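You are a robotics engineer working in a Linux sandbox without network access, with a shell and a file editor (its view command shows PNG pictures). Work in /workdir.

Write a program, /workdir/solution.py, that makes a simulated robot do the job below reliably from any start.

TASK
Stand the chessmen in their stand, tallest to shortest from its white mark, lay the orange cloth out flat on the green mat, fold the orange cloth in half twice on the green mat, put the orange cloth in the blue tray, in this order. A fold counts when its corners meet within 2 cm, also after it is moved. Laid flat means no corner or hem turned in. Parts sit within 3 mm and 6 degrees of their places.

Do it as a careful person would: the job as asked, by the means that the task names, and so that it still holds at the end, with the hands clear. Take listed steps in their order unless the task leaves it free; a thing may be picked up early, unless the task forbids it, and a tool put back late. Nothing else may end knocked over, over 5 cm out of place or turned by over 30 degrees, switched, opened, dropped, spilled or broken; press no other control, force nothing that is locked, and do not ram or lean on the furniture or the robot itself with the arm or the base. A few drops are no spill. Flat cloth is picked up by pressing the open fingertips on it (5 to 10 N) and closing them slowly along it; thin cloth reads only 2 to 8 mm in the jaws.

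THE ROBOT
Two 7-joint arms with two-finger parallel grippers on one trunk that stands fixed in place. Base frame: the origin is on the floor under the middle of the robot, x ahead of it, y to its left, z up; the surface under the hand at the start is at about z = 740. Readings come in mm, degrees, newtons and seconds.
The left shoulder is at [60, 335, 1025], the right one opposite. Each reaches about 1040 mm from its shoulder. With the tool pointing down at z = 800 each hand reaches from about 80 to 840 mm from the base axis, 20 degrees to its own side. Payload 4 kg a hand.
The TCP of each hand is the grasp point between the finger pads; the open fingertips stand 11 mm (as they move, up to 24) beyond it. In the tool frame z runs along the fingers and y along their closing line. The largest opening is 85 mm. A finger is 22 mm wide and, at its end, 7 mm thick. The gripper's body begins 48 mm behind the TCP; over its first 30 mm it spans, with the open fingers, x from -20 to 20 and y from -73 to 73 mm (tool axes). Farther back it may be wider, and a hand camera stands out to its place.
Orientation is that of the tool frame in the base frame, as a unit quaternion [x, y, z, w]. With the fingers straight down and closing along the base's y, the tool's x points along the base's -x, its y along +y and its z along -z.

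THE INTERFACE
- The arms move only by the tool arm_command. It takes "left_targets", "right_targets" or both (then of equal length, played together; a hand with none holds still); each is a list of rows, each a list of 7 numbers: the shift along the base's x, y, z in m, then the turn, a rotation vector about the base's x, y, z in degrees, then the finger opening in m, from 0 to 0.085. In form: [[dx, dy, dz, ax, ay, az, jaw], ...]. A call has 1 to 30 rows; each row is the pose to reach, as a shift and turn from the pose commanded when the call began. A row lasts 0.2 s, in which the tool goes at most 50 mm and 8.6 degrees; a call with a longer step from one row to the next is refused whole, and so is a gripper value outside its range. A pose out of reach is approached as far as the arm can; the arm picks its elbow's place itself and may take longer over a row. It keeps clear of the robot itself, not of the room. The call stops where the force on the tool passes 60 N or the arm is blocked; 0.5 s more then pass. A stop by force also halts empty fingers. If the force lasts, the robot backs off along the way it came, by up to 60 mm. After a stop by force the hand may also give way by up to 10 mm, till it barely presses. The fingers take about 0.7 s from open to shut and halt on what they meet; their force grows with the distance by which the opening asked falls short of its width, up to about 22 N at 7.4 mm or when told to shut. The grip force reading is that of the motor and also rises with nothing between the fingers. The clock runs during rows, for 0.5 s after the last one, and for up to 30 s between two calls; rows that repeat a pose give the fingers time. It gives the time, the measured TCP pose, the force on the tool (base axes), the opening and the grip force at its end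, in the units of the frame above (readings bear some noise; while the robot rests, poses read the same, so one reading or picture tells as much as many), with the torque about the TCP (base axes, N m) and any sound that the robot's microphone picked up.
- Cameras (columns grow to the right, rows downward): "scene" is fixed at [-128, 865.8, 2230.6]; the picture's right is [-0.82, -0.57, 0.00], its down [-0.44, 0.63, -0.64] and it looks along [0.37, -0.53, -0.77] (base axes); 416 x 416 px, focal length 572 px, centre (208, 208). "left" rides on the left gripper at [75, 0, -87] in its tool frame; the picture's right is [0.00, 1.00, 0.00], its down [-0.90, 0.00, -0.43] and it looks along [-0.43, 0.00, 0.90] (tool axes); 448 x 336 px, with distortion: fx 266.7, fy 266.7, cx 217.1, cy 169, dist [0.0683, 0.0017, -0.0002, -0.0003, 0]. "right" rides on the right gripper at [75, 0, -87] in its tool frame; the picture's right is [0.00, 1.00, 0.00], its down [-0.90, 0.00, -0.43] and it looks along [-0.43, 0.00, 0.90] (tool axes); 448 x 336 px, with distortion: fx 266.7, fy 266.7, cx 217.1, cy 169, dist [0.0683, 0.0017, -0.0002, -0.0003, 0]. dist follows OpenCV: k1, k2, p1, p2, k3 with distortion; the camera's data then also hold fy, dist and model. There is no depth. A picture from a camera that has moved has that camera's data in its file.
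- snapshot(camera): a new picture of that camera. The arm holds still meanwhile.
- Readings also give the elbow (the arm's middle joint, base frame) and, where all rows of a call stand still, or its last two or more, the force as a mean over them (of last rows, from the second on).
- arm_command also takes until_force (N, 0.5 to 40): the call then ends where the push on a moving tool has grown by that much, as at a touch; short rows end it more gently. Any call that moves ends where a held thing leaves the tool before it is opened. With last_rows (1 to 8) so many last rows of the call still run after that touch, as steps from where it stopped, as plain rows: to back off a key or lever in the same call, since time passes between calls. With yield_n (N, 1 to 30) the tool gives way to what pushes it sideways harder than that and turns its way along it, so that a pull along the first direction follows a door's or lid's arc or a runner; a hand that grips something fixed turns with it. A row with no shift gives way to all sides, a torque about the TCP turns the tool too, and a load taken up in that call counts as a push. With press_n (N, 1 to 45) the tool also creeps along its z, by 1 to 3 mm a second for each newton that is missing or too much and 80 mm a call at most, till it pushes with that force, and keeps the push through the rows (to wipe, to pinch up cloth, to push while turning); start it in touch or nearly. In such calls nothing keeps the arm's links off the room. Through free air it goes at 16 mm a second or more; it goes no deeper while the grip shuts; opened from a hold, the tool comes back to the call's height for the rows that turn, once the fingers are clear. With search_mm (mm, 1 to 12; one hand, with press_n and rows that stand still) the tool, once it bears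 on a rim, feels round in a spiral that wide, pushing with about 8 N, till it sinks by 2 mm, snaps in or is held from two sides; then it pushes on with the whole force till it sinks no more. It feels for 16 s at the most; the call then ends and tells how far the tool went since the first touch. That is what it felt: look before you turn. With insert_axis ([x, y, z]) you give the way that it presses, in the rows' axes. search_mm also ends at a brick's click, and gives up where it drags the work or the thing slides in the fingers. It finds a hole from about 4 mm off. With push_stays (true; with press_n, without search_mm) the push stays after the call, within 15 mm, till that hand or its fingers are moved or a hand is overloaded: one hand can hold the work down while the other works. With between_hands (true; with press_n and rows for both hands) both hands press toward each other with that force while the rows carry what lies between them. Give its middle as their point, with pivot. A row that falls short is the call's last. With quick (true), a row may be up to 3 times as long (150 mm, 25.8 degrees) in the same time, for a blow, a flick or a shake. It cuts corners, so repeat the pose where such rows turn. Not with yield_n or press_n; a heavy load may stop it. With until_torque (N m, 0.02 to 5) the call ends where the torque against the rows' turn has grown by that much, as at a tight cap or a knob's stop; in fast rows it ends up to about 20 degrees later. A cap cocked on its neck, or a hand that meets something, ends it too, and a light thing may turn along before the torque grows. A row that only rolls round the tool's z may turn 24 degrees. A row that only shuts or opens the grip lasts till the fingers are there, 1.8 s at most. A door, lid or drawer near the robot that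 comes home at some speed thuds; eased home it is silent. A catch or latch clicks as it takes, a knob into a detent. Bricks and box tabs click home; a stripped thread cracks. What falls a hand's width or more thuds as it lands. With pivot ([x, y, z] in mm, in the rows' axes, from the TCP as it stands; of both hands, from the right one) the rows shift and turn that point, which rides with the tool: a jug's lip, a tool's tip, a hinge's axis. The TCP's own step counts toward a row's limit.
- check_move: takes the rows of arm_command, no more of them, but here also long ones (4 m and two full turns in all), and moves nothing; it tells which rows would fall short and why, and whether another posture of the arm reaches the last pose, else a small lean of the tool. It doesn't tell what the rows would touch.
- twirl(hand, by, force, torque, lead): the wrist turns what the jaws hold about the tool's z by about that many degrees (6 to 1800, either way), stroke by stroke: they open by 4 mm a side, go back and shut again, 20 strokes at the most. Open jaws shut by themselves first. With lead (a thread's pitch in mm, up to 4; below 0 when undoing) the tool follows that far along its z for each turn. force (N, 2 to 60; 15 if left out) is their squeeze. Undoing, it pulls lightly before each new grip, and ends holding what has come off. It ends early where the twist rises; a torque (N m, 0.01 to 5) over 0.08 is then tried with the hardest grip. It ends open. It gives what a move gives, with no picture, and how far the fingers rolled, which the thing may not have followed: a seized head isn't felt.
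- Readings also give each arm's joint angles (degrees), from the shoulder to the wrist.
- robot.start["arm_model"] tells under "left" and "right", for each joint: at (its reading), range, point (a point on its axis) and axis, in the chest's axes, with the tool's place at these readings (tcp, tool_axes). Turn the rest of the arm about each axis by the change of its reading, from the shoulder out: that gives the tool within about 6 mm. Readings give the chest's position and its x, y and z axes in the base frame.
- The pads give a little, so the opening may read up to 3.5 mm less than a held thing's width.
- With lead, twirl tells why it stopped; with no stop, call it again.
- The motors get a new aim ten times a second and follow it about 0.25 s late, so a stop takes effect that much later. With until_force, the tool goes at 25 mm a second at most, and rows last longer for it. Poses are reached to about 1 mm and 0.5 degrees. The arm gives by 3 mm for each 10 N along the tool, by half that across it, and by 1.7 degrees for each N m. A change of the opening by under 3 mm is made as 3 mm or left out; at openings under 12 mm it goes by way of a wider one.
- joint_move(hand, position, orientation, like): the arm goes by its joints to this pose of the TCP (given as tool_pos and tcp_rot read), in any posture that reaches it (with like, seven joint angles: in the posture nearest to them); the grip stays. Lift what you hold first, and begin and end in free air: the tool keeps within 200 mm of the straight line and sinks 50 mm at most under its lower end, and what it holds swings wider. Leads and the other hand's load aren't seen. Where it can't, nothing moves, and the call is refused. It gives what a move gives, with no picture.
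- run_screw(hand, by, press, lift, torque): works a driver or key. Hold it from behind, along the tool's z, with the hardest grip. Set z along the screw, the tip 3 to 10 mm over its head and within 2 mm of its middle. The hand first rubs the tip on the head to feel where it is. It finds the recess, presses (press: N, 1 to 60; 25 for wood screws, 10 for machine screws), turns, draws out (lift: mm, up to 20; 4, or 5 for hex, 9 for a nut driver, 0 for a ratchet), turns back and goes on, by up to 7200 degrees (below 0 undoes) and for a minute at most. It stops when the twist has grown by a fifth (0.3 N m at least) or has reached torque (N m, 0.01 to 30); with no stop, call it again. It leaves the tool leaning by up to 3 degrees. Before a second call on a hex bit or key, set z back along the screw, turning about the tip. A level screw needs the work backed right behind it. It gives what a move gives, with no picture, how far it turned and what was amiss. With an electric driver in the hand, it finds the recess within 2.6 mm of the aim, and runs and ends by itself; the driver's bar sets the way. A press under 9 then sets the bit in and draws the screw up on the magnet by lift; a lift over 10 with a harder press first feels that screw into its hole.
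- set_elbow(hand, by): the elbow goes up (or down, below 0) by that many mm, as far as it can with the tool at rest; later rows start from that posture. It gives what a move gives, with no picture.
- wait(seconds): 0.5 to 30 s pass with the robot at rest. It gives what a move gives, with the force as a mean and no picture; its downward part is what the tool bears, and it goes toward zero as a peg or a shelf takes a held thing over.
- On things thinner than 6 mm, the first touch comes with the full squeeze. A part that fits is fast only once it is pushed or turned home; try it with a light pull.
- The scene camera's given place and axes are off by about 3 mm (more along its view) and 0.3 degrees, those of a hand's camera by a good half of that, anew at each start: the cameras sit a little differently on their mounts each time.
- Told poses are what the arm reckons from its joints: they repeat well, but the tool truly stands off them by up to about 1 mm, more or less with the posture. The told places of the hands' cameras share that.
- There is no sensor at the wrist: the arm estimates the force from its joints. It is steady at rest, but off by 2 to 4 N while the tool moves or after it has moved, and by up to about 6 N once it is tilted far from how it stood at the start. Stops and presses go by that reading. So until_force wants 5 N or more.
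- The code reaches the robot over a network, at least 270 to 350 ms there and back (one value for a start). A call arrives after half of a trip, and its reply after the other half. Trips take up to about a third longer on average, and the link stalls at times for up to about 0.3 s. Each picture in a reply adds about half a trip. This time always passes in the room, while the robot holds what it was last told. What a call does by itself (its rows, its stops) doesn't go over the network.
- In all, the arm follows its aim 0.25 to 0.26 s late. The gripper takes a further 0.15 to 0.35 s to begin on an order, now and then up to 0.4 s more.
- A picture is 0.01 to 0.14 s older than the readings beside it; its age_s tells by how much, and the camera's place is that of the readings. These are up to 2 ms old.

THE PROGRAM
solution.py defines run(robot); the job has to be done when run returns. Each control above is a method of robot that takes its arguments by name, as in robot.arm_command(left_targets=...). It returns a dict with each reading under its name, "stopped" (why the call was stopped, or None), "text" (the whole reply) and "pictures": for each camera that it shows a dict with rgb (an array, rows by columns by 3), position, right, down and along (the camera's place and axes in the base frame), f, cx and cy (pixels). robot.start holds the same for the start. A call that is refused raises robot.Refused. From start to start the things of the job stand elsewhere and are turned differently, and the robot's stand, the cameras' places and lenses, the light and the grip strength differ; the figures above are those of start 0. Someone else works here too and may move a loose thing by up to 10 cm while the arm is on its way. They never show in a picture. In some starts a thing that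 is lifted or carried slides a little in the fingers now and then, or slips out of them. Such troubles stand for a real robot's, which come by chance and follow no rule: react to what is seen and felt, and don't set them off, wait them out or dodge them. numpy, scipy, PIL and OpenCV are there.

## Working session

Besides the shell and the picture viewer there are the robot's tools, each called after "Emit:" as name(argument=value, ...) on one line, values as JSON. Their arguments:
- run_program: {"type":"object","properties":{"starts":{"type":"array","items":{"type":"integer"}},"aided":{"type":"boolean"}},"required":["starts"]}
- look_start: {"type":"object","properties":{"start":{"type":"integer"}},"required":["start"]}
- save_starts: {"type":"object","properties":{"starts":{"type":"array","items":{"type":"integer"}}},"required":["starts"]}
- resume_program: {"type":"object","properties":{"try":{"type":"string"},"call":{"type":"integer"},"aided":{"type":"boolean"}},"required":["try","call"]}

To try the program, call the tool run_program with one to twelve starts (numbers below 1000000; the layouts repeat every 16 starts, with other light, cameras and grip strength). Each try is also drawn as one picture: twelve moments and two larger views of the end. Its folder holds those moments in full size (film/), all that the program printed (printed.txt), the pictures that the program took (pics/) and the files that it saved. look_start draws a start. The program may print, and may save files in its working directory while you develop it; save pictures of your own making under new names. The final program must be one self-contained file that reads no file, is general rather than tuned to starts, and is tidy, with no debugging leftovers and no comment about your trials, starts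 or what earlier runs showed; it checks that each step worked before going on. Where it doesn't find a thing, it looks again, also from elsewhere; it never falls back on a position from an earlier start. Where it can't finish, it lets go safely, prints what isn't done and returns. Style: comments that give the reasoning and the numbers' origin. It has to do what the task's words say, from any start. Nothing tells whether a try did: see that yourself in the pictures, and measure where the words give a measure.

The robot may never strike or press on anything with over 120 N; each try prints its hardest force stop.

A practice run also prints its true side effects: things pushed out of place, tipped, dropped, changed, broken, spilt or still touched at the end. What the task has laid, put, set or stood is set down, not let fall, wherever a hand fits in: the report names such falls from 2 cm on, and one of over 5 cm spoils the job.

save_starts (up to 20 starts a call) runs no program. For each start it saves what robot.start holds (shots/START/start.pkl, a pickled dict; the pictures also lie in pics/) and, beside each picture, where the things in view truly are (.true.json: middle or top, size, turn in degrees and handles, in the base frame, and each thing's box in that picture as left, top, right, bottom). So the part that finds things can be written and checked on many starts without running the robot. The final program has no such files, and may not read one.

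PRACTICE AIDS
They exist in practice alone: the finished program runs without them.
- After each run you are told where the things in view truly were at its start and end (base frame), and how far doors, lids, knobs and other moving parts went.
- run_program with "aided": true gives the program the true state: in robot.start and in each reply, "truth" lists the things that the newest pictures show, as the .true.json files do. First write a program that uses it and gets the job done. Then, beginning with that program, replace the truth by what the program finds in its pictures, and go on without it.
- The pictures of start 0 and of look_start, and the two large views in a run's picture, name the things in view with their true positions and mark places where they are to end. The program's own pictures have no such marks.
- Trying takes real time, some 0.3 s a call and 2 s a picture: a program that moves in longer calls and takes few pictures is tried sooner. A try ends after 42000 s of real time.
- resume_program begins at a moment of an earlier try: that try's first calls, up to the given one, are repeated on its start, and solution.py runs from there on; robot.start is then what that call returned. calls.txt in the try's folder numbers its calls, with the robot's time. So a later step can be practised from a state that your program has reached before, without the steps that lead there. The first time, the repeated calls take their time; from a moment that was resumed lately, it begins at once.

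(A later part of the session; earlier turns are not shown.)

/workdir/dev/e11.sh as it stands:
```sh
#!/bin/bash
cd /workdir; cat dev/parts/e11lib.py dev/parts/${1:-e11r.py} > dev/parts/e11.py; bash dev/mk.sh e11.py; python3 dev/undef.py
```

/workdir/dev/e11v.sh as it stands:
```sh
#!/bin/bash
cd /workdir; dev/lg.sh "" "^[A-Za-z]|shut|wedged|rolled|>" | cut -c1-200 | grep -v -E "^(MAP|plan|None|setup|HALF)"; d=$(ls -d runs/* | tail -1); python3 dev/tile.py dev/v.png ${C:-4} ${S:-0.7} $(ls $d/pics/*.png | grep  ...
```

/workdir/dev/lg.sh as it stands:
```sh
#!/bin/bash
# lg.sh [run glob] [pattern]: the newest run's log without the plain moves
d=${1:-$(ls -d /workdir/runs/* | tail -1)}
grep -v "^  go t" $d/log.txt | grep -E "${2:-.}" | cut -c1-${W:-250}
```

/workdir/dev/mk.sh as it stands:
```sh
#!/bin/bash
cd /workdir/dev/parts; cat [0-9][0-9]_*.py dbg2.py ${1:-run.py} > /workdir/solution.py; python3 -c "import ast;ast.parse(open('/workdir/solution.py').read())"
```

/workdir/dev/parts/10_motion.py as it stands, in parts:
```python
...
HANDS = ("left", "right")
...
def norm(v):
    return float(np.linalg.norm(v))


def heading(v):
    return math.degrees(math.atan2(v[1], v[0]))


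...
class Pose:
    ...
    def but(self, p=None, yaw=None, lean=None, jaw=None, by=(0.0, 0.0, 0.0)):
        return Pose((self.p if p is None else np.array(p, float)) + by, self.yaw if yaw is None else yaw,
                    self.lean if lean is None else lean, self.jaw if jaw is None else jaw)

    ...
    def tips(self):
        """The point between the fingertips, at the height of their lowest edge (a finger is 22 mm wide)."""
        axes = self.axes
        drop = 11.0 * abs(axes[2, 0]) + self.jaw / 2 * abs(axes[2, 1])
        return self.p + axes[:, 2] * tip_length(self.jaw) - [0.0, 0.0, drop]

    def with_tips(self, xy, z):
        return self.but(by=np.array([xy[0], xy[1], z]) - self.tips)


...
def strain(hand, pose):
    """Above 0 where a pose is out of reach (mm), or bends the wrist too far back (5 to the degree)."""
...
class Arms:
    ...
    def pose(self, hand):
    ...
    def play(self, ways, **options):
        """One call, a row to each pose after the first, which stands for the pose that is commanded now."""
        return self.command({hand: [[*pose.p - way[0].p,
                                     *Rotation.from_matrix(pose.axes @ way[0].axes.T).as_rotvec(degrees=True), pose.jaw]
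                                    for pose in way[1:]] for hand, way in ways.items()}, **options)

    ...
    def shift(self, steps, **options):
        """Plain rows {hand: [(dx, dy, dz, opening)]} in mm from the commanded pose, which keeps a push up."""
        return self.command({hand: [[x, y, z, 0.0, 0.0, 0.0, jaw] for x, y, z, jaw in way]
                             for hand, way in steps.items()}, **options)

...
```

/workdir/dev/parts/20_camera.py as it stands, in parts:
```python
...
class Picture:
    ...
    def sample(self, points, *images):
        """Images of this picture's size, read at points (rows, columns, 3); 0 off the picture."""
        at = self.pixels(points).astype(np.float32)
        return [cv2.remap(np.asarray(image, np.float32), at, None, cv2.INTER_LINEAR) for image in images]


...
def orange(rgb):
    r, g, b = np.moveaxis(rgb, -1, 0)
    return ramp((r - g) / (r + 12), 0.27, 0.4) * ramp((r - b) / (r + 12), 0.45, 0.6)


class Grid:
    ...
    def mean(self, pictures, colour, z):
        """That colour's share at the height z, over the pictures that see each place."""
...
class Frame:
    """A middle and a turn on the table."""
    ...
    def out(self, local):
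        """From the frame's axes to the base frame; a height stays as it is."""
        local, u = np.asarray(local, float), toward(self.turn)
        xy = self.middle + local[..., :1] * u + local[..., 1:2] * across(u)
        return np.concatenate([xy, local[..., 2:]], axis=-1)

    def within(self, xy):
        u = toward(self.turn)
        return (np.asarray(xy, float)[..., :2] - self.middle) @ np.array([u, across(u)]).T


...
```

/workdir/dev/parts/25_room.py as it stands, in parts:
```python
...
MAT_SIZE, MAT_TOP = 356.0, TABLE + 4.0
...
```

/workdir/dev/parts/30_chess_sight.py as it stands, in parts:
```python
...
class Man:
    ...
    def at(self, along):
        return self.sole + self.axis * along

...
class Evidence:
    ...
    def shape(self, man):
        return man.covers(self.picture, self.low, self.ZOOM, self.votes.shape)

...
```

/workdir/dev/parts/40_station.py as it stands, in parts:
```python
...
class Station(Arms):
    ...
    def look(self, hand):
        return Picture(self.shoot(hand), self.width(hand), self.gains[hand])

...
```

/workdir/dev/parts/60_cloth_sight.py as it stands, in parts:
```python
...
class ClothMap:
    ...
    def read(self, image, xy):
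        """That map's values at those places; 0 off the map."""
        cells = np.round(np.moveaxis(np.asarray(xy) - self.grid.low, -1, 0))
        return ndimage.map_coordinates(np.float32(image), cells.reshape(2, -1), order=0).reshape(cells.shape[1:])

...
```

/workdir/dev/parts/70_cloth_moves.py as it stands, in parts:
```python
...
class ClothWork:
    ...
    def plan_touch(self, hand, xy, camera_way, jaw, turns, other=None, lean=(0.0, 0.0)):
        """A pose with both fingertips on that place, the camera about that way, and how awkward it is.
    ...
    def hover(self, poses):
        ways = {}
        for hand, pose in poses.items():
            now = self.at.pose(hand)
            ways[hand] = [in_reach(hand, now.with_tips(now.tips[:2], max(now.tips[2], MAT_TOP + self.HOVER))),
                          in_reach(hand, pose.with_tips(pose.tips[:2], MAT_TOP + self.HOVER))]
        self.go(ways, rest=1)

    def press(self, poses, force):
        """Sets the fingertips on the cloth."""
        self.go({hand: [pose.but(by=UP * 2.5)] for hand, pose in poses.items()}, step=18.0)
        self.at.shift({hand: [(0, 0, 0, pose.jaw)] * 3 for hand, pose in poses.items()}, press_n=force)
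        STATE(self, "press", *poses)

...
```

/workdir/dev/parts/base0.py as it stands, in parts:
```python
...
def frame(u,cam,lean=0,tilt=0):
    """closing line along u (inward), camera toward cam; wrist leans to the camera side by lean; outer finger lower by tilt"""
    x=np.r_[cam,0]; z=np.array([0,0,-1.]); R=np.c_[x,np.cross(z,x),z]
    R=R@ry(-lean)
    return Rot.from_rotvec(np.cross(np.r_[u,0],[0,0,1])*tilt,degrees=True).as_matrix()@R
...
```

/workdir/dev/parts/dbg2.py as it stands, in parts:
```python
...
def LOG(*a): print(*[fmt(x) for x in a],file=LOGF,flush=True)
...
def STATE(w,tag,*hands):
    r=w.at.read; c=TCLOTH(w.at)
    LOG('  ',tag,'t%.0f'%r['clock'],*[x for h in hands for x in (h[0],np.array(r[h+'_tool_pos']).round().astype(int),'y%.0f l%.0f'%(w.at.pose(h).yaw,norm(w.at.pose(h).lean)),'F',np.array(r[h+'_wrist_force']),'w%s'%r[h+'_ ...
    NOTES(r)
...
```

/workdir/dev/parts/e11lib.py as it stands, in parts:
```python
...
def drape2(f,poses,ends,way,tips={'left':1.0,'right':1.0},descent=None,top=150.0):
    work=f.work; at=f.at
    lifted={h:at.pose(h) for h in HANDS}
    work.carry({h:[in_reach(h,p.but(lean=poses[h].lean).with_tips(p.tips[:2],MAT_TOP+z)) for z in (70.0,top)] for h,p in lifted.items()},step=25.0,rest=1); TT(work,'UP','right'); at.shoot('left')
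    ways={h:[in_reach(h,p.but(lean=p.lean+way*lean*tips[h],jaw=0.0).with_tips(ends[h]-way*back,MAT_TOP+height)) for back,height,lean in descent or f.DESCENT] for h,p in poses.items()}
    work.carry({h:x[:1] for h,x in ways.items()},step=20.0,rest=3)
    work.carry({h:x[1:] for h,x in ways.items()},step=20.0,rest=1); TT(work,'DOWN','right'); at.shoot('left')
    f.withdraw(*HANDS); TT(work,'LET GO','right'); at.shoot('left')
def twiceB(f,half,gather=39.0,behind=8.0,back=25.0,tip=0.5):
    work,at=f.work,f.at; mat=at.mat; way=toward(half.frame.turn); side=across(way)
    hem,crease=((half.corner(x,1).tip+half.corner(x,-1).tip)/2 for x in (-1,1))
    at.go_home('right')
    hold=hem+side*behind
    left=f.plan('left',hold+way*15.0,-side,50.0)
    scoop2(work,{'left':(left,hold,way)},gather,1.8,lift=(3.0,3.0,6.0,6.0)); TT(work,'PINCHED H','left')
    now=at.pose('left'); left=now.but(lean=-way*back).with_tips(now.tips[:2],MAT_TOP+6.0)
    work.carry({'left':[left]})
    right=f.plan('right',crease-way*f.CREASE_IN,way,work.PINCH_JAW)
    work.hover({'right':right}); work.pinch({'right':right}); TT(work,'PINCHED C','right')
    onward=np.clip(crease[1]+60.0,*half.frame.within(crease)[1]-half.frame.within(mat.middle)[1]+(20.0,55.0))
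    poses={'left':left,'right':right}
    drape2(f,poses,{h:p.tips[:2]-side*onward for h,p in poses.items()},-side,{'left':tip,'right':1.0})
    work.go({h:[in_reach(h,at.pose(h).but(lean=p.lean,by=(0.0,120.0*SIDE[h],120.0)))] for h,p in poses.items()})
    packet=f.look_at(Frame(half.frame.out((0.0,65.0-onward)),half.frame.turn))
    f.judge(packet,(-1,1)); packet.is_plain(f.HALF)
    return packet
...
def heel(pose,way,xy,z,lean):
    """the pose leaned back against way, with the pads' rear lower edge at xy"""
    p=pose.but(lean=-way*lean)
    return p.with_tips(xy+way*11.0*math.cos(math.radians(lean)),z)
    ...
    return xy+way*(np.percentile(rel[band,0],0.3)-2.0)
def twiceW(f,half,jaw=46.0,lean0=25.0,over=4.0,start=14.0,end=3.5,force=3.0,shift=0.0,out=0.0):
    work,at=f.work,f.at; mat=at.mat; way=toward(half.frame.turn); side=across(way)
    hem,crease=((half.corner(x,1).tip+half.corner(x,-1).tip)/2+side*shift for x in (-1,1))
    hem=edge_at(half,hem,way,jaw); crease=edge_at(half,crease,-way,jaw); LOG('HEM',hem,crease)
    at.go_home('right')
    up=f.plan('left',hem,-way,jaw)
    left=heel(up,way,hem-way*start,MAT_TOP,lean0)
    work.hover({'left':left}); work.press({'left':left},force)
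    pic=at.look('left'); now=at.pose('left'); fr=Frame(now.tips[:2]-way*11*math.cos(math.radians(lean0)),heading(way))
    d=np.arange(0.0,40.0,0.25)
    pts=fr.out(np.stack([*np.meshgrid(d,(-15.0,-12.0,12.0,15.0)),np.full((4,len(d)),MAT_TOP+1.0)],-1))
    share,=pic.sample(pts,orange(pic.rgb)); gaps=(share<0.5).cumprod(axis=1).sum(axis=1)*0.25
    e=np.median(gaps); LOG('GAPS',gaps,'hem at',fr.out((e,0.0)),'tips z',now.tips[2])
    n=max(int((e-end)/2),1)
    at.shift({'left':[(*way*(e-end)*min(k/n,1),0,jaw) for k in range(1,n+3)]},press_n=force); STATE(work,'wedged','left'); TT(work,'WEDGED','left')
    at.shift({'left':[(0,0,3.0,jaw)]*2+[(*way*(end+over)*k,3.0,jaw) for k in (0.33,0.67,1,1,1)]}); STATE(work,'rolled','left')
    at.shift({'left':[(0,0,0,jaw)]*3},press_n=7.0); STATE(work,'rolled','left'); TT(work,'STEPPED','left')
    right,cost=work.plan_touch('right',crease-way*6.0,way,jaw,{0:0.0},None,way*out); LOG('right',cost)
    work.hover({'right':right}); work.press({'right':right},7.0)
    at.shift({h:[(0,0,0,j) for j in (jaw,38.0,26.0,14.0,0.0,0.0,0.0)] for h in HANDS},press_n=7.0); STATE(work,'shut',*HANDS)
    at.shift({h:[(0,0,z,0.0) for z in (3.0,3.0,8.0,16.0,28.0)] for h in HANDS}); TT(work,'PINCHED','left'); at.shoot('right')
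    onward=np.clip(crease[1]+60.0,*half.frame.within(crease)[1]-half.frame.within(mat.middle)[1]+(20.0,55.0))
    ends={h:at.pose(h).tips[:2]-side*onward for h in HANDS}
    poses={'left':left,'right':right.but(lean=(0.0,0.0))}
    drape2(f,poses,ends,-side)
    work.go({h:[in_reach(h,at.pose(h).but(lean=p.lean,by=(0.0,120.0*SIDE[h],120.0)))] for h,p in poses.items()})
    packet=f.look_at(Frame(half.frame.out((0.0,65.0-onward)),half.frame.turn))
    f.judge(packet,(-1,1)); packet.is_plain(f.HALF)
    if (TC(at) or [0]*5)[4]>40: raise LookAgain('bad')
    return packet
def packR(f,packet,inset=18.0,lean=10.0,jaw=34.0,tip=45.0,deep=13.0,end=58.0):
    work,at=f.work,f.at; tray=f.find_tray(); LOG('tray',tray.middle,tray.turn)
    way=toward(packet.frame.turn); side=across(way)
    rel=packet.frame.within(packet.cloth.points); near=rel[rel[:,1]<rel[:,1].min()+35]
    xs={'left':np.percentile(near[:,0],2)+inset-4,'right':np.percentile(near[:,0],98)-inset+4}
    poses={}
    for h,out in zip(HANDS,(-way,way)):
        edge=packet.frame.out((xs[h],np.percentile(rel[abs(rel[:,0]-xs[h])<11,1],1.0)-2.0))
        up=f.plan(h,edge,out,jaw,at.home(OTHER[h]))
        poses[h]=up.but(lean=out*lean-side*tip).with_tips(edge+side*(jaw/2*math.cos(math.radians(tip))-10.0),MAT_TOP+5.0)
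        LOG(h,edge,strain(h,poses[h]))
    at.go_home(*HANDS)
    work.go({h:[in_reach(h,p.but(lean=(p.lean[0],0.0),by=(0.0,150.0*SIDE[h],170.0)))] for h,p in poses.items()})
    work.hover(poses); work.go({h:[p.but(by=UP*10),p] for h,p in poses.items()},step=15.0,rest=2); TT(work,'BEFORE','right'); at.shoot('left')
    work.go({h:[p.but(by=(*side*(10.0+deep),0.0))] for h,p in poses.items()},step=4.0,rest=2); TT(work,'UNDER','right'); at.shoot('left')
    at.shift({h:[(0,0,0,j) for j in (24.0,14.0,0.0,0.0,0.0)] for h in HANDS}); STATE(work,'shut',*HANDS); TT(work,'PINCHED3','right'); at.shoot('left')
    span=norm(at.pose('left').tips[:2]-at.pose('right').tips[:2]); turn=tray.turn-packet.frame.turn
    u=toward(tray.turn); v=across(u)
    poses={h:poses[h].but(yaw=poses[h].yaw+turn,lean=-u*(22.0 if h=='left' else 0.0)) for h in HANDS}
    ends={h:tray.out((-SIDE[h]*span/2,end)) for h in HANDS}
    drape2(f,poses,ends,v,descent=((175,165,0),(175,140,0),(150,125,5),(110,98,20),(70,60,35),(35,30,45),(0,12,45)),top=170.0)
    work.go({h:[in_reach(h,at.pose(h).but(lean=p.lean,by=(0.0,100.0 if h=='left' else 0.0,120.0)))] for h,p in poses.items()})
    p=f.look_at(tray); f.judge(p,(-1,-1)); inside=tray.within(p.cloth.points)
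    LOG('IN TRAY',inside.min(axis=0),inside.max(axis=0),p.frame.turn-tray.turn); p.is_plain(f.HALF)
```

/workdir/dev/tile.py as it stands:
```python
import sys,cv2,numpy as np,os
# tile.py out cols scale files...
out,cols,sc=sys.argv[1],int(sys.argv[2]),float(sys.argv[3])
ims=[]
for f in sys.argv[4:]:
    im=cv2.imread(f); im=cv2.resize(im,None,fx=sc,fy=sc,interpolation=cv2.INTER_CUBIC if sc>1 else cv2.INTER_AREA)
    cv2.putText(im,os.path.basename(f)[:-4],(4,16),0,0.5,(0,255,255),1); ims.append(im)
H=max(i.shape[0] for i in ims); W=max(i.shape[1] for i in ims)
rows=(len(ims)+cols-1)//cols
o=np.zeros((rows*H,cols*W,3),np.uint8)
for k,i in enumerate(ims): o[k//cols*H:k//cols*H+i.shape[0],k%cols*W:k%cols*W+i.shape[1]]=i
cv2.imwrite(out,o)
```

Emit:
resume_program(try="063_start58", call=276, aided=true)

```text
start 58: the program ran to its end; ended at 675 s after 60 calls; force stops 0; side effects: none; picture: runs/098_start58/film.png
truly, at the start (base frame, mm): walnut display stand middle [637.0, 287.0, 750.0], turned -81.0 degrees; brass king middle [475.0, 137.0, 780.0], turned -68.0 degrees; brass queen middle [476.0, 380.0, 775.0], turned 122.0 degrees; brass bishop middle [550.0, 230.0, 770.0], turned -24.0 degrees; brass rook middle [550.0, 143.0, 765.0], turned 138.0 degrees; brass pawn middle [481.0, 196.0, 761.0], turned 138.0 degrees; brass pawn middle [460.0, 331.0, 761.0], turned -12.0 degrees; orange cloth middle [835.0, -335.0, 758.0], its own corners [[755.0, -291.0, 749.0], [752.0, -386.0, 751.0], [935.0, -331.0, 741.0], [875.0, -206.0, 741.0]], 35% lying open; green mat top [612.0, -80.0, 744.0], turned 90.0 degrees; blue tray top [556.0, -390.0, 744.0], turned 85.0 degrees; blue tray middle [556.0, -390.0, 752.0], turned -95.0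 degrees
truly, at the end (base frame, mm): walnut display stand middle [637.0, 288.0, 750.0], turned -82.0 degrees; brass king middle [622.0, 392.0, 792.0], turned -52.0 degrees; brass queen middle [628.0, 350.0, 787.0], turned 142.0 degrees; brass bishop middle [634.0, 309.0, 782.0], turned -4.0 degrees; brass rook middle [640.0, 267.0, 777.0], turned 157.0 degrees; brass pawn middle [646.0, 226.0, 773.0], turned 155.0 degrees; brass pawn middle [652.0, 184.0, 773.0], turned 4.0 degrees; orange cloth middle [569.0, -35.0, 748.0], its own corners [[498.0, 33.0, 745.0], [489.0, 31.0, 746.0], [490.0, 22.0, 748.0], [496.0, 21.0, 745.0]], 28% lying open; green mat top [612.0, -80.0, 744.0], turned 90.0 degrees; blue tray middle [556.0, -390.0, 752.0], turned -95.0 degrees; chessmen leaflet middle [886.0, 220.0, 873.0], turned -90.0 degrees
the cloth isn't in the fingers
```

```bash
cd /workdir && bash dev/e11v.sh '21,34p'
```

```text
HEM [493. -89.3] [646. -88.]
GAPS [13.8 14. 15. 14.8] hem at [495.6 -88.9] tips z 744.29
  wedged t588 l [493 -90 768] y0 l25 F [-2.4 -0.4 2.8] w46.4
WEDGED c588 46.40 85.20 [[[501 -237 747] [497 60 745] [499 59 747] [500 -234 756]] top 756.00 max 297.03 pairs 3.16]
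  rolled t591 l [502 -89 769] y0 l25 F [0.4 -1.5 -1. ] w46.4
  rolled t592 l [503 -90 768] y0 l25 F [-3.5 0.4 7. ] w46.8
STEPPED c592 46.80 85.20 [[[501 -237 747] [497 59 745] [498 57 747] [501 -233 755]] top 755.00 max 296.03 pairs 4.00]
right 0.00
  shut t611 l [504 -88 770] y0 l26 F [-0.3 1.7 7.7] w6.5 r [642 -88 770] y-180 l1 F [-0.3 -3.3 6.4] w10.3
PINCHED c613 3.60 10.00 [[[502 -217 747] [495 37 745] [497 35 747] [506 -212 756]] top 791.00 max 254.10 pairs 6.40]
UP c616 3.60 10.00 [[[504 -94 764] [490 -88 765] [493 -64 777] [507 -99 773]] top 916.00 max 37.70 pairs 24.19 [[0 0 0] [-14 6 1] [-11 30 13] [3 -5 9]]]
DOWN c625 3.10 2.90 [[[498 32 745] [489 31 746] [491 22 748] [496 21 745]] top 776.00 max 12.21 pairs 9.06 [[0 0 0] [-9 -1 1] [-7 -10 3] [-2 -11 0]]]
LET GO c629 22.30 21.60 [[[498 33 745] [489 31 746] [490 22 748] [496 21 745]] top 759.00 max 13.60 pairs 9.22 [[0 0 0] [-9 -2 1] [-8 -11 3] [-2 -12 0]]]
JUDGE [489.6 30. ] [491.5 20.9] [151.9 157.1] 5.44 [[[498 33 745] [489 31 746] [490 22 748] [496 21 745]] top 759.00 max 13.60 pairs 9.22 [[0 0 0] [-9 -2 1] [-8 -11 3] [-2 -12 0]]]
plain [151.9 157.1] 0.96 0
tray [555. -389.5] -5.40
left [526.1 -123.2] 94.49
right [632.9 -109.5] -78.51
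 > left hand out of reach, approached as far as the arm can: row 2 (row 2: joint 4 at its end (1 is at the shoulder); short by 10.0 mm and 3.0 degrees)
BEFORE c663 34.40 34.00 [[[498 33 745] [489 31 746] [490 22 748] [496 21 745]] top 759.00 max 13.60 pairs 9.22 [[0 0 0] [-9 -2 1] [-8 -11 3] [-2 -12 0]]]
 > left hand out of reach, approached as far as the arm can: row 2 (row 2: joint 4 at its end (1 is at the shoulder); short by 4.0 mm and 1.0 degrees)
UNDER c666 34.40 34.00 [[[498 33 745] [489 31 746] [490 22 748] [496 21 745]] top 759.00 max 13.60 pairs 9.22 [[0 0 0] [-9 -2 1] [-8 -11 3] [-2 -12 0]]]
  shut t670 l [519 -130 848] y5 l38 F [0.7 -0.9 -1.3] w0.0 r [638 -121 835] y-175 l46 F [-1.5 0.2 1.1] w0.0
PINCHED3 c670 0.00 0.00 [[[498 33 745] [489 31 746] [490 22 748] [496 21 745]] top 759.00 max 13.60 pairs 9.22 [[0 0 0] [-9 -2 1] [-8 -11 3] [-2 -12 0]]]
FAILED the cloth isn't in the fingers
```

View /workdir/dev/v.png

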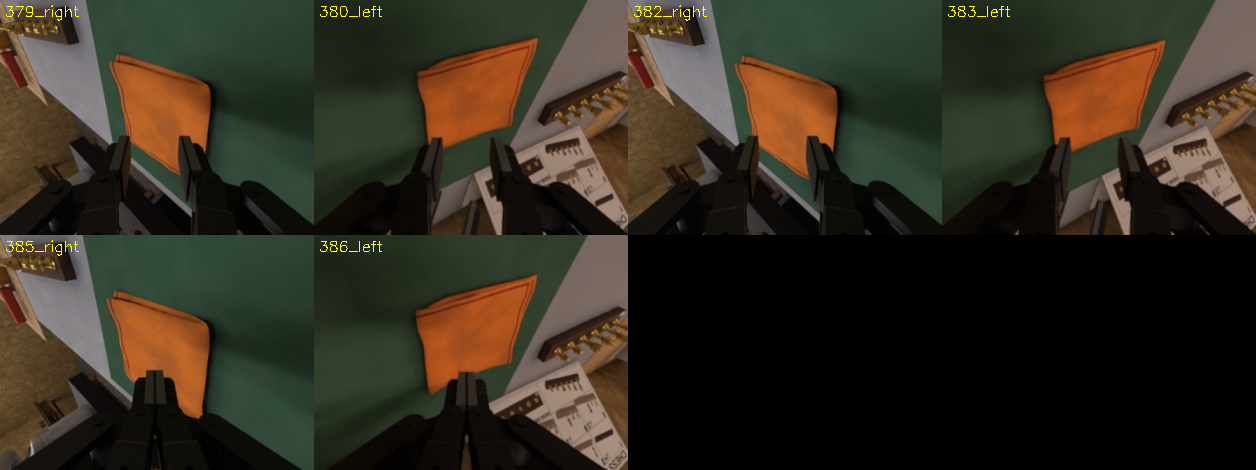

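```bash
cd /workdir && python3 - <<'EOF'
p='dev/parts/e11lib.py'; s=open(p).read()
s=s.replace("""        poses[h]=up.but(lean=out*lean-side*tip).with_tips(edge+side*(jaw/2*math.cos(math.radians(tip))-10.0),MAT_TOP+5.0)
        LOG(h,edge,strain(h,poses[h]))
""","""        for t in np.arange(tip,15,-1.0):
            poses[h]=up.but(lean=out*lean-side*t).with_tips(edge+side*(jaw/2*math.cos(math.radians(t))-10.0),MAT_TOP+7.0*math.sin(math.radians(t))+0.3)
            if strain(h,poses[h])<-3: break
        LOG(h,edge,t)
""").replace("jaw=34.0,tip=45.0","jaw=38.0,tip=45.0")
s=s.replace("""half.frame.within(mat.middle)[1]+(20.0,55.0))
    ends={h:at.pose(h).tips[:2]-side*onward for h in HANDS}""","""half.frame.within(mat.middle)[1]+(-5.0,55.0))
    ends={h:at.pose(h).tips[:2]-side*onward-way*30.0 for h in HANDS}""").replace("drape2(f,poses,ends,-side)\n","drape2(f,poses,ends,-side,descent=((175.0,138.0,0.0),(140.0,118.0,5.0),(100.0,90.0,20.0),(60.0,52.0,35.0),(30.0,26.0,45.0),(0.0,12.0,45.0)))\n")
a=s.index("def twiceW"); s=s[:a]+s[a:].replace("half.frame.out((0.0,65.0-onward))","half.frame.out((-30.0,65.0-onward))")
s=s.replace("for j in (24.0,14.0,0.0,0.0,0.0)","for j in (26.0,14.0,0.0,0.0,0.0)")
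open(p,'w').write(s)
EOF
bash dev/e11.sh
```

```text
(no output)
```

Emit:
resume_program(try="063_start58", call=276, aided=true)

```text
start 58: the program ran to its end; ended at 643 s after 45 calls; force stops 0; side effects: none; picture: runs/099_start58/film.png
truly, at the start (base frame, mm): walnut display stand middle [637.0, 287.0, 750.0], turned -81.0 degrees; brass king middle [475.0, 137.0, 780.0], turned -68.0 degrees; brass queen middle [476.0, 380.0, 775.0], turned 122.0 degrees; brass bishop middle [550.0, 230.0, 770.0], turned -24.0 degrees; brass rook middle [550.0, 143.0, 765.0], turned 138.0 degrees; brass pawn middle [481.0, 196.0, 761.0], turned 138.0 degrees; brass pawn middle [460.0, 331.0, 761.0], turned -12.0 degrees; orange cloth middle [835.0, -335.0, 758.0], its own corners [[755.0, -291.0, 749.0], [752.0, -386.0, 751.0], [935.0, -331.0, 741.0], [875.0, -206.0, 741.0]], 35% lying open; green mat top [612.0, -80.0, 744.0], turned 90.0 degrees; blue tray top [556.0, -390.0, 744.0], turned 85.0 degrees; blue tray middle [556.0, -390.0, 752.0], turned -95.0 degrees
truly, at the end (base frame, mm): walnut display stand middle [637.0, 288.0, 750.0], turned -82.0 degrees; brass king middle [622.0, 392.0, 792.0], turned -52.0 degrees; brass queen middle [628.0, 350.0, 787.0], turned 142.0 degrees; brass bishop middle [634.0, 309.0, 782.0], turned -4.0 degrees; brass rook middle [640.0, 267.0, 777.0], turned 157.0 degrees; brass pawn middle [646.0, 226.0, 773.0], turned 155.0 degrees; brass pawn middle [652.0, 184.0, 773.0], turned 4.0 degrees; orange cloth middle [566.0, -5.0, 758.0], its own corners [[564.0, -14.0, 745.0], [559.0, 31.0, 745.0], [470.0, 53.0, 745.0], [491.0, 55.0, 745.0]], 29% lying open; green mat top [612.0, -80.0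, 744.0], turned 90.0 degrees; red tape gun middle [509.0, 697.0, 769.0], turned 5.0 degrees; blue tray middle [556.0, -390.0, 752.0], turned -95.0 degrees
bad
```

```bash
cd /workdir && bash dev/e11v.sh '21,36p' | grep -v -E "wedged|rolled|WEDGED|STEPPED|^HEM|^right 0"
```

```text
GAPS [14.2 14.8 15.8 15.2] hem at [495.6 -89.2] tips z 744.27
  shut t606 l [505 -88 772] y0 l25 F [-0.8 2.8 8.7] w2.4 r [641 -89 770] y-180 l0 F [-0.3 -4.4 6.3] w9.6
PINCHED c608 2.40 2.40 [[[514 -232 750] [499 47 745] [499 36 747] [510 -213 756]] top 788.00 max 279.40 pairs 19.42]
UP c611 2.40 2.40 [[[571 -150 751] [566 -32 745] [508 -77 765] [505 -101 767]] top 913.00 max 118.11 pairs 82.20]
DOWN c620 2.40 2.40 [[[564 -14 745] [559 31 745] [470 53 746] [491 55 745]] top 799.00 max 115.43 pairs 45.28]
LET GO c624 22.30 22.30 [[[564 -14 745] [559 31 745] [470 53 745] [491 55 745]] top 796.00 max 115.43 pairs 45.28]
JUDGE [470.5 51.3] [469.3 50.5] [199. 155.] 0.00 [[[564 -14 745] [559 31 745] [470 53 745] [491 55 745]] top 796.00 max 115.43 pairs 45.28]
plain [199. 155.] 0.82 0
FAILED badTraceback (most recent call last):
  File "/workdir/dev/tile.py", line 8, in <module>
    H=max(i.shape[0] for i in ims); W=max(i.shape[1] for i in ims)
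ValueError: max() iterable argument is empty
```

View /workdir/dev/v.png

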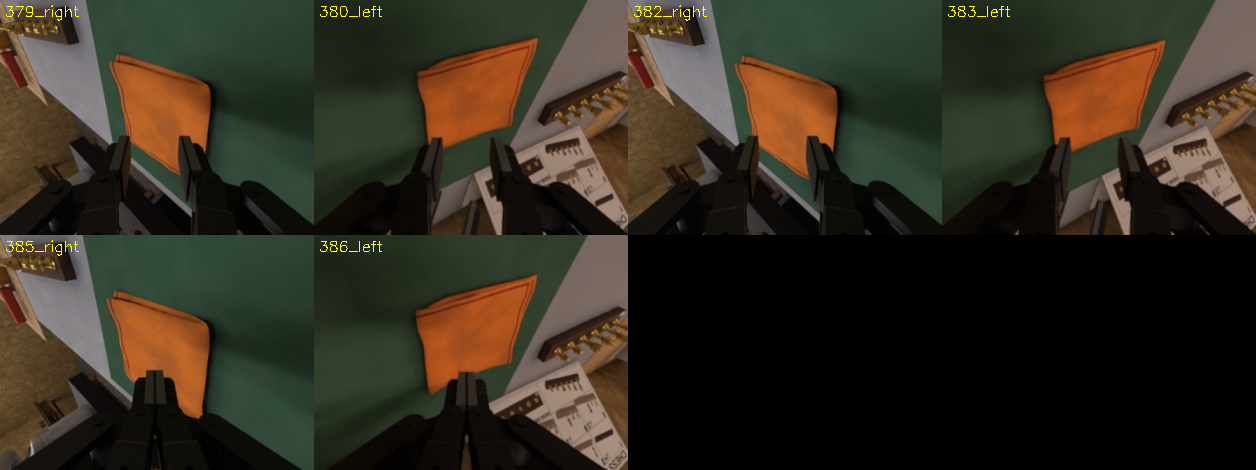

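```bash
cd /workdir && dev/lg.sh "" "wedged|rolled|WEDGED|STEPPED|press" | cut -c1-170; cat > dev/wz.py <<'EOF'
import cv2,numpy as np,glob,sys
rows=[]
for d in sys.argv[1:]:
    fs=sorted(glob.glob(f'runs/{d}_*/pics/*_left.png'))[1:4]
    rows.append(np.hstack([cv2.resize((255*(cv2.imread(f)[170:250,130:305]/200.)**0.6).clip(0,255).astype(np.uint8),None,fx=2.8,fy=2.8,interpolation=cv2.INTER_CUBIC) for f in fs]))
cv2.imwrite('dev/v.png',np.vstack(rows))
EOF
python3 dev/wz.py 097 098 099
```

```text
  press t585 l [482 -89 768] y0 l25 F [-1. 0.4 1.7] w46.4
  wedged t588 l [493 -89 768] y-0 l25 F [-0.3 -0.9 0.3] w46.4
WEDGED c588 46.40 85.20 [[[501 -237 747] [497 60 745] [499 60 747] [500 -235 756]] top 756.00 max 297.03 pairs 2.24]
  rolled t590 l [501 -89 770] y0 l25 F [-1. -1.1 -0.3] w46.4
  rolled t592 l [502 -90 769] y0 l25 F [-3.7 0.8 6.1] w46.8
STEPPED c592 46.80 85.20 [[[501 -237 747] [497 60 745] [499 59 747] [500 -234 756]] top 756.00 max 297.03 pairs 3.16]
  press t601 r [641 -88 767] y-180 l0 F [-3.9 -1.7 7.8] w46.4
```

View /workdir/dev/v.png

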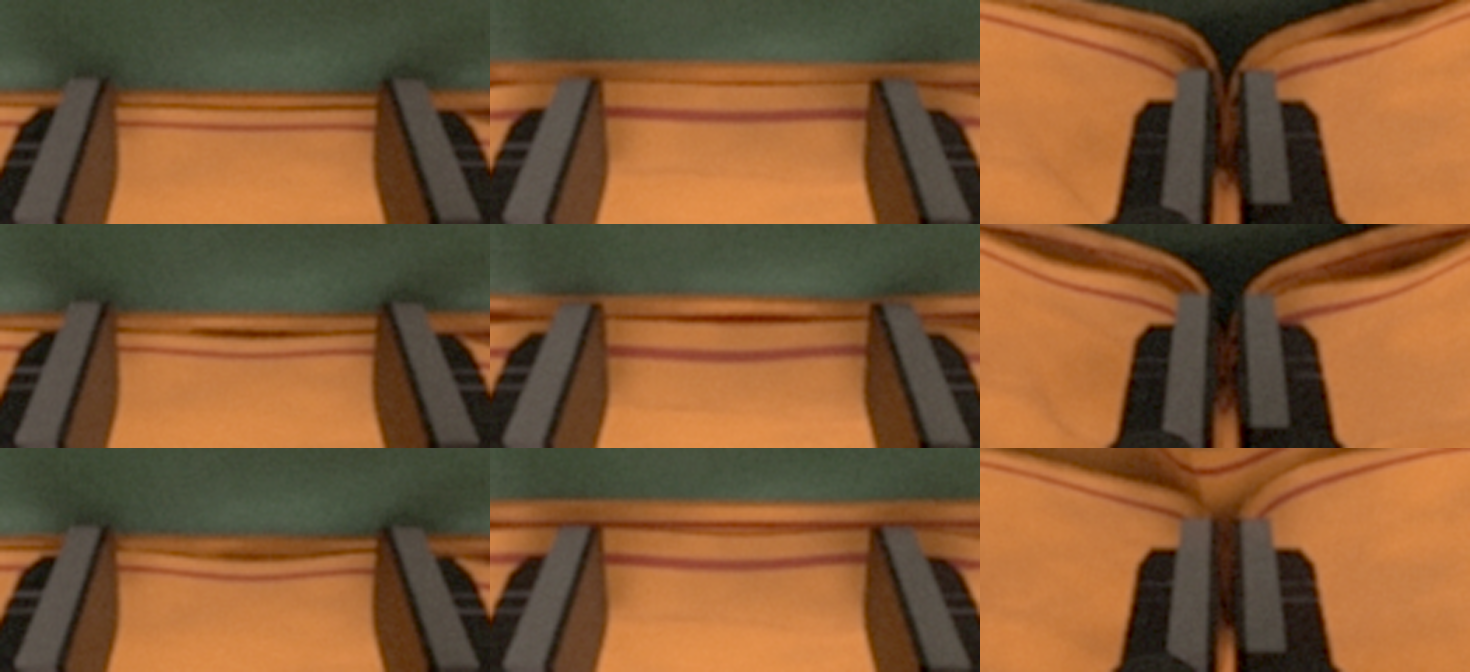

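```bash
cd /workdir && python3 - <<'EOF'
p='dev/parts/e11lib.py'; s=open(p).read()
a=s.index("    left=heel(up,way,hem-way*start,MAT_TOP,lean0)"); b=s.index("    right,cost=work.plan_touch('right',crease-way*6.0")
s=s[:a]+"""    left=heel(up,way,hem-way*start,MAT_TOP,wedge)
    work.hover({'left':left}); work.press({'left':left},force)
    def gap():
        pic=at.look('left'); now=at.pose('left'); fr=Frame(now.tips[:2]-way*11*math.cos(math.radians(norm(now.lean))),heading(way))
        d=np.arange(-10.0,40.0,0.25)
        pts=fr.out(np.stack([*np.meshgrid(d,(-15.0,-12.0,12.0,15.0)),np.full((4,len(d)),MAT_TOP+0.5)],-1))
        share,=pic.sample(pts,orange(pic.rgb)); gaps=(share<0.5).cumprod(axis=1).sum(axis=1)*0.25-10
        g,=pic.sample(pts,pic.rgb[...,1].copy()); g=g.mean(axis=0); k=[i for i in range(6,len(d)-6) if g[i]==g[i-6:i+7].min() and min(g[i-6],g[i+6])-g[i]>2 and d[i]>np.median(gaps)+1]
        e=np.median(gaps); LOG('GAPS',gaps,'hem at',fr.out((e,0.0)),'tips z',now.tips[2],'dips',d[k]); return e
    e=gap(); n=max(int((e-end)/2),1)
    at.shift({'left':[(*way*(e-end)*min(k/n,1),0,jaw) for k in range(1,n+3)]},press_n=force); STATE(work,'wedged','left'); gap()
    at.play({'left':[heel(up,way,hem,MAT_TOP,wedge)]+[heel(up,way,hem,MAT_TOP+3.5,l) for l in (*np.linspace(wedge,lean0,4),lean0,lean0)]})
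    e=gap()
    at.shift({'left':[(*way*(e+over-1.0)*k,0,jaw) for k in (0.33,0.67,1,1)]+[(*way*(e+over-1.0),-2.0,jaw)]*2})
    at.shift({'left':[(0,0,0,jaw)]*3},press_n=7.0); STATE(work,'rolled','left'); gap()
    left=heel(up,way,hem,MAT_TOP,lean0)
"""+s[b:]
s=s.replace("lean0=25.0,over=4.0,start=14.0,end=3.5,","wedge=10.0,lean0=25.0,over=3.0,start=22.0,end=6.0,")
open(p,'w').write(s)
EOF
bash dev/e11.sh; sed -i 's/\[1:4\]/[1:5]/; s/fx=2.8,fy=2.8/fx=2.1,fy=2.8/' dev/wz.py
```

```text
(no output)
```

Emit:
resume_program(try="063_start58", call=276, aided=true)

```text
start 58: the program ran to its end; ended at 726 s after 80 calls; force stops 0; side effects: none; picture: runs/100_start58/film.png
truly, at the start (base frame, mm): walnut display stand middle [637.0, 287.0, 750.0], turned -81.0 degrees; brass king middle [475.0, 137.0, 780.0], turned -68.0 degrees; brass queen middle [476.0, 380.0, 775.0], turned 122.0 degrees; brass bishop middle [550.0, 230.0, 770.0], turned -24.0 degrees; brass rook middle [550.0, 143.0, 765.0], turned 138.0 degrees; brass pawn middle [481.0, 196.0, 761.0], turned 138.0 degrees; brass pawn middle [460.0, 331.0, 761.0], turned -12.0 degrees; orange cloth middle [835.0, -335.0, 758.0], its own corners [[755.0, -291.0, 749.0], [752.0, -386.0, 751.0], [935.0, -331.0, 741.0], [875.0, -206.0, 741.0]], 35% lying open; green mat top [612.0, -80.0, 744.0], turned 90.0 degrees; blue tray top [556.0, -390.0, 744.0], turned 85.0 degrees; blue tray middle [556.0, -390.0, 752.0], turned -95.0 degrees
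truly, at the end (base frame, mm): walnut display stand middle [637.0, 288.0, 750.0], turned -82.0 degrees; brass king middle [622.0, 392.0, 792.0], turned -52.0 degrees; brass queen middle [628.0, 350.0, 787.0], turned 142.0 degrees; brass bishop middle [634.0, 309.0, 782.0], turned -4.0 degrees; brass rook middle [640.0, 267.0, 777.0], turned 157.0 degrees; brass pawn middle [646.0, 226.0, 773.0], turned 155.0 degrees; brass pawn middle [652.0, 184.0, 773.0], turned 4.0 degrees; orange cloth middle [548.0, -393.0, 755.0], its own corners [[474.0, -459.0, 747.0], [505.0, -442.0, 757.0], [464.0, -446.0, 745.0], [476.0, -448.0, 770.0]], 26% lying open; green mat top [612.0, -80.0, 744.0], turned 90.0 degrees; blue tray top [556.0, -383.0, 744.0], turned 85.0 degrees; blue tray middle [556.0, -383.0, 752.0], turned -95.0 degrees
```

```bash
cd /workdir && bash dev/e11v.sh '22,35p' 2>&1 | grep -v -E "WEDGED|STEPPED|^HEM|^right 0"; cp dev/v.png dev/v2.png; python3 dev/wz.py 100; python3 -c "
import cv2,numpy as np
a,b=cv2.imread('dev/v.png'),cv2.imread('dev/v2.png'); W=max(a.shape[1],b.shape[1]); cv2.imwrite('dev/v.png',np.vstack([np.pad(x,((0,0),(0,W-x.shape[1]),(0,0))) for x in (a,b)]))"
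```

```text
GAPS [23.8 24. 24. 23.5] hem at [495.5 -89.1] tips z 744.22 dips [31.2]
  wedged t588 l [497 -89 767] y0 l10 F [-2. -0.7 2.1] w46.4
GAPS [11.2 11.5 11.8 11.8] hem at [501.1 -89.1] tips z 744.33 dips [18.2 23.5 35.2]
GAPS [10.2 10.2 10.8 10.8] hem at [499.9 -88.9] tips z 745.94 dips [13.2 21.2]
  rolled t595 l [504 -90 769] y0 l25 F [-3.9 -0.6 7. ] w46.8
GAPS [-2.5 -2.5 -0.2 0.2] hem at [501.2 -89.6] tips z 745.48 dips [6.8 18.2]
  shut t613 l [505 -91 771] y-0 l25 F [-0.8 -1.3 7.2] w7.6 r [642 -89 770] y-180 l0 F [-1.8 -3.7 7.8] w10.0
PINCHED c615 3.10 9.20 [[[496 -215 748] [497 31 745] [499 32 746] [498 -206 756]] top 791.00 max 247.02 pairs 9.22]
UP c619 3.10 9.20 [[[497 -108 769] [512 -99 765] [506 -85 768] [499 -117 780]] top 915.00 max 32.76 pairs 15.23 [[-15 -9 4] [0 0 0] [-6 14 3] [-13 -18 15]]]
DOWN c627 3.10 3.10 [[[459 55 745] [479 57 747] [477 54 748] [464 34 745]] top 773.00 max 27.46 pairs 21.59 [[0 0 0] [20 2 2] [18 -1 3] [5 -21 0]]]
LET GO c632 22.10 22.10 [[[459 55 745] [479 57 747] [477 55 748] [464 34 745]] top 767.00 max 27.46 pairs 21.59 [[0 0 0] [20 2 2] [18 0 3] [5 -21 0]]]
JUDGE [459.7 52.8] [477.5 54.1] [167.4 154.4] 2.86 [[[459 55 745] [479 57 747] [477 55 748] [464 34 745]] top 767.00 max 27.46 pairs 21.59 [[0 0 0] [20 2 2] [18 0 3] [5 -21 0]]]
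plain [167.4 154.4] 0.90 0
tray [554.5 -389.5] -5.20
left [493.3 -96.5] 33.00
right [598.3 -89.4] 45.00
BEFORE c667 37.90 37.90 [[[459 55 745] [479 57 747] [477 55 748] [464 34 745]] top 767.00 max 27.46 pairs 21.59 [[0 0 0] [20 2 2] [18 0 3] [5 -21 0]]]
UNDER c671 37.90 37.90 [[[459 55 745] [479 57 747] [477 56 748] [464 34 745]] top 775.00 max 27.46 pairs 21.59 [[0 0 0] [20 2 2] [18 1 3] [5 -21 0]]]
  shut t684 l [488 -80 780] y3 l34 F [-0.6 0.8 0.5] w3.1 r [601 -79 780] y-177 l46 F [-1.6 -0.2 0.9] w1.9
PINCHED3 c684 3.10 1.90 [[[460 60 745] [481 63 746] [478 62 747] [465 39 745]] top 775.00 max 28.84 pairs 21.59 [[0 0 0] [21 3 1] [18 2 2] [5 -21 0]]]
UP c689 3.10 1.90 [[[464 -54 772] [487 -19 793] [463 -22 792] [471 -76 791]] top 930.00 max 59.20 pairs 24.19 [[0 0 0] [23 35 21] [-1 32 20] [7 -22 19]]]
DOWN c702 3.10 1.90 [[[470 -460 748] [505 -446 760] [463 -452 745] [474 -450 770]] top 777.00 max 42.43 pairs 31.26 [[7 -8 3] [42 6 15] [0 0 0] [11 2 25]]]
LET GO c706 22.10 22.10 [[[474 -459 747] [505 -442 757] [464 -446 745] [476 -448 770]] top 778.00 max 41.19 pairs 29.61 [[10 -13 2] [41 4 12] [0 0 0] [12 -2 25]]]
JUDGE [467.2 -448.5] [478.7 -449.2] [149.8 154.9] -8.97 [[[474 -459 747] [505 -442 757] [464 -446 745] [476 -448 770]] top 778.00 max 41.19 pairs 29.61 [[10 -13 2] [41 4 12] [0 0 0] [12 -2 25]]]
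IN TRAY [-86.1 -79.8] [67.3 77.4] -3.77
plain [149.8 154.9] 0.92 0
```

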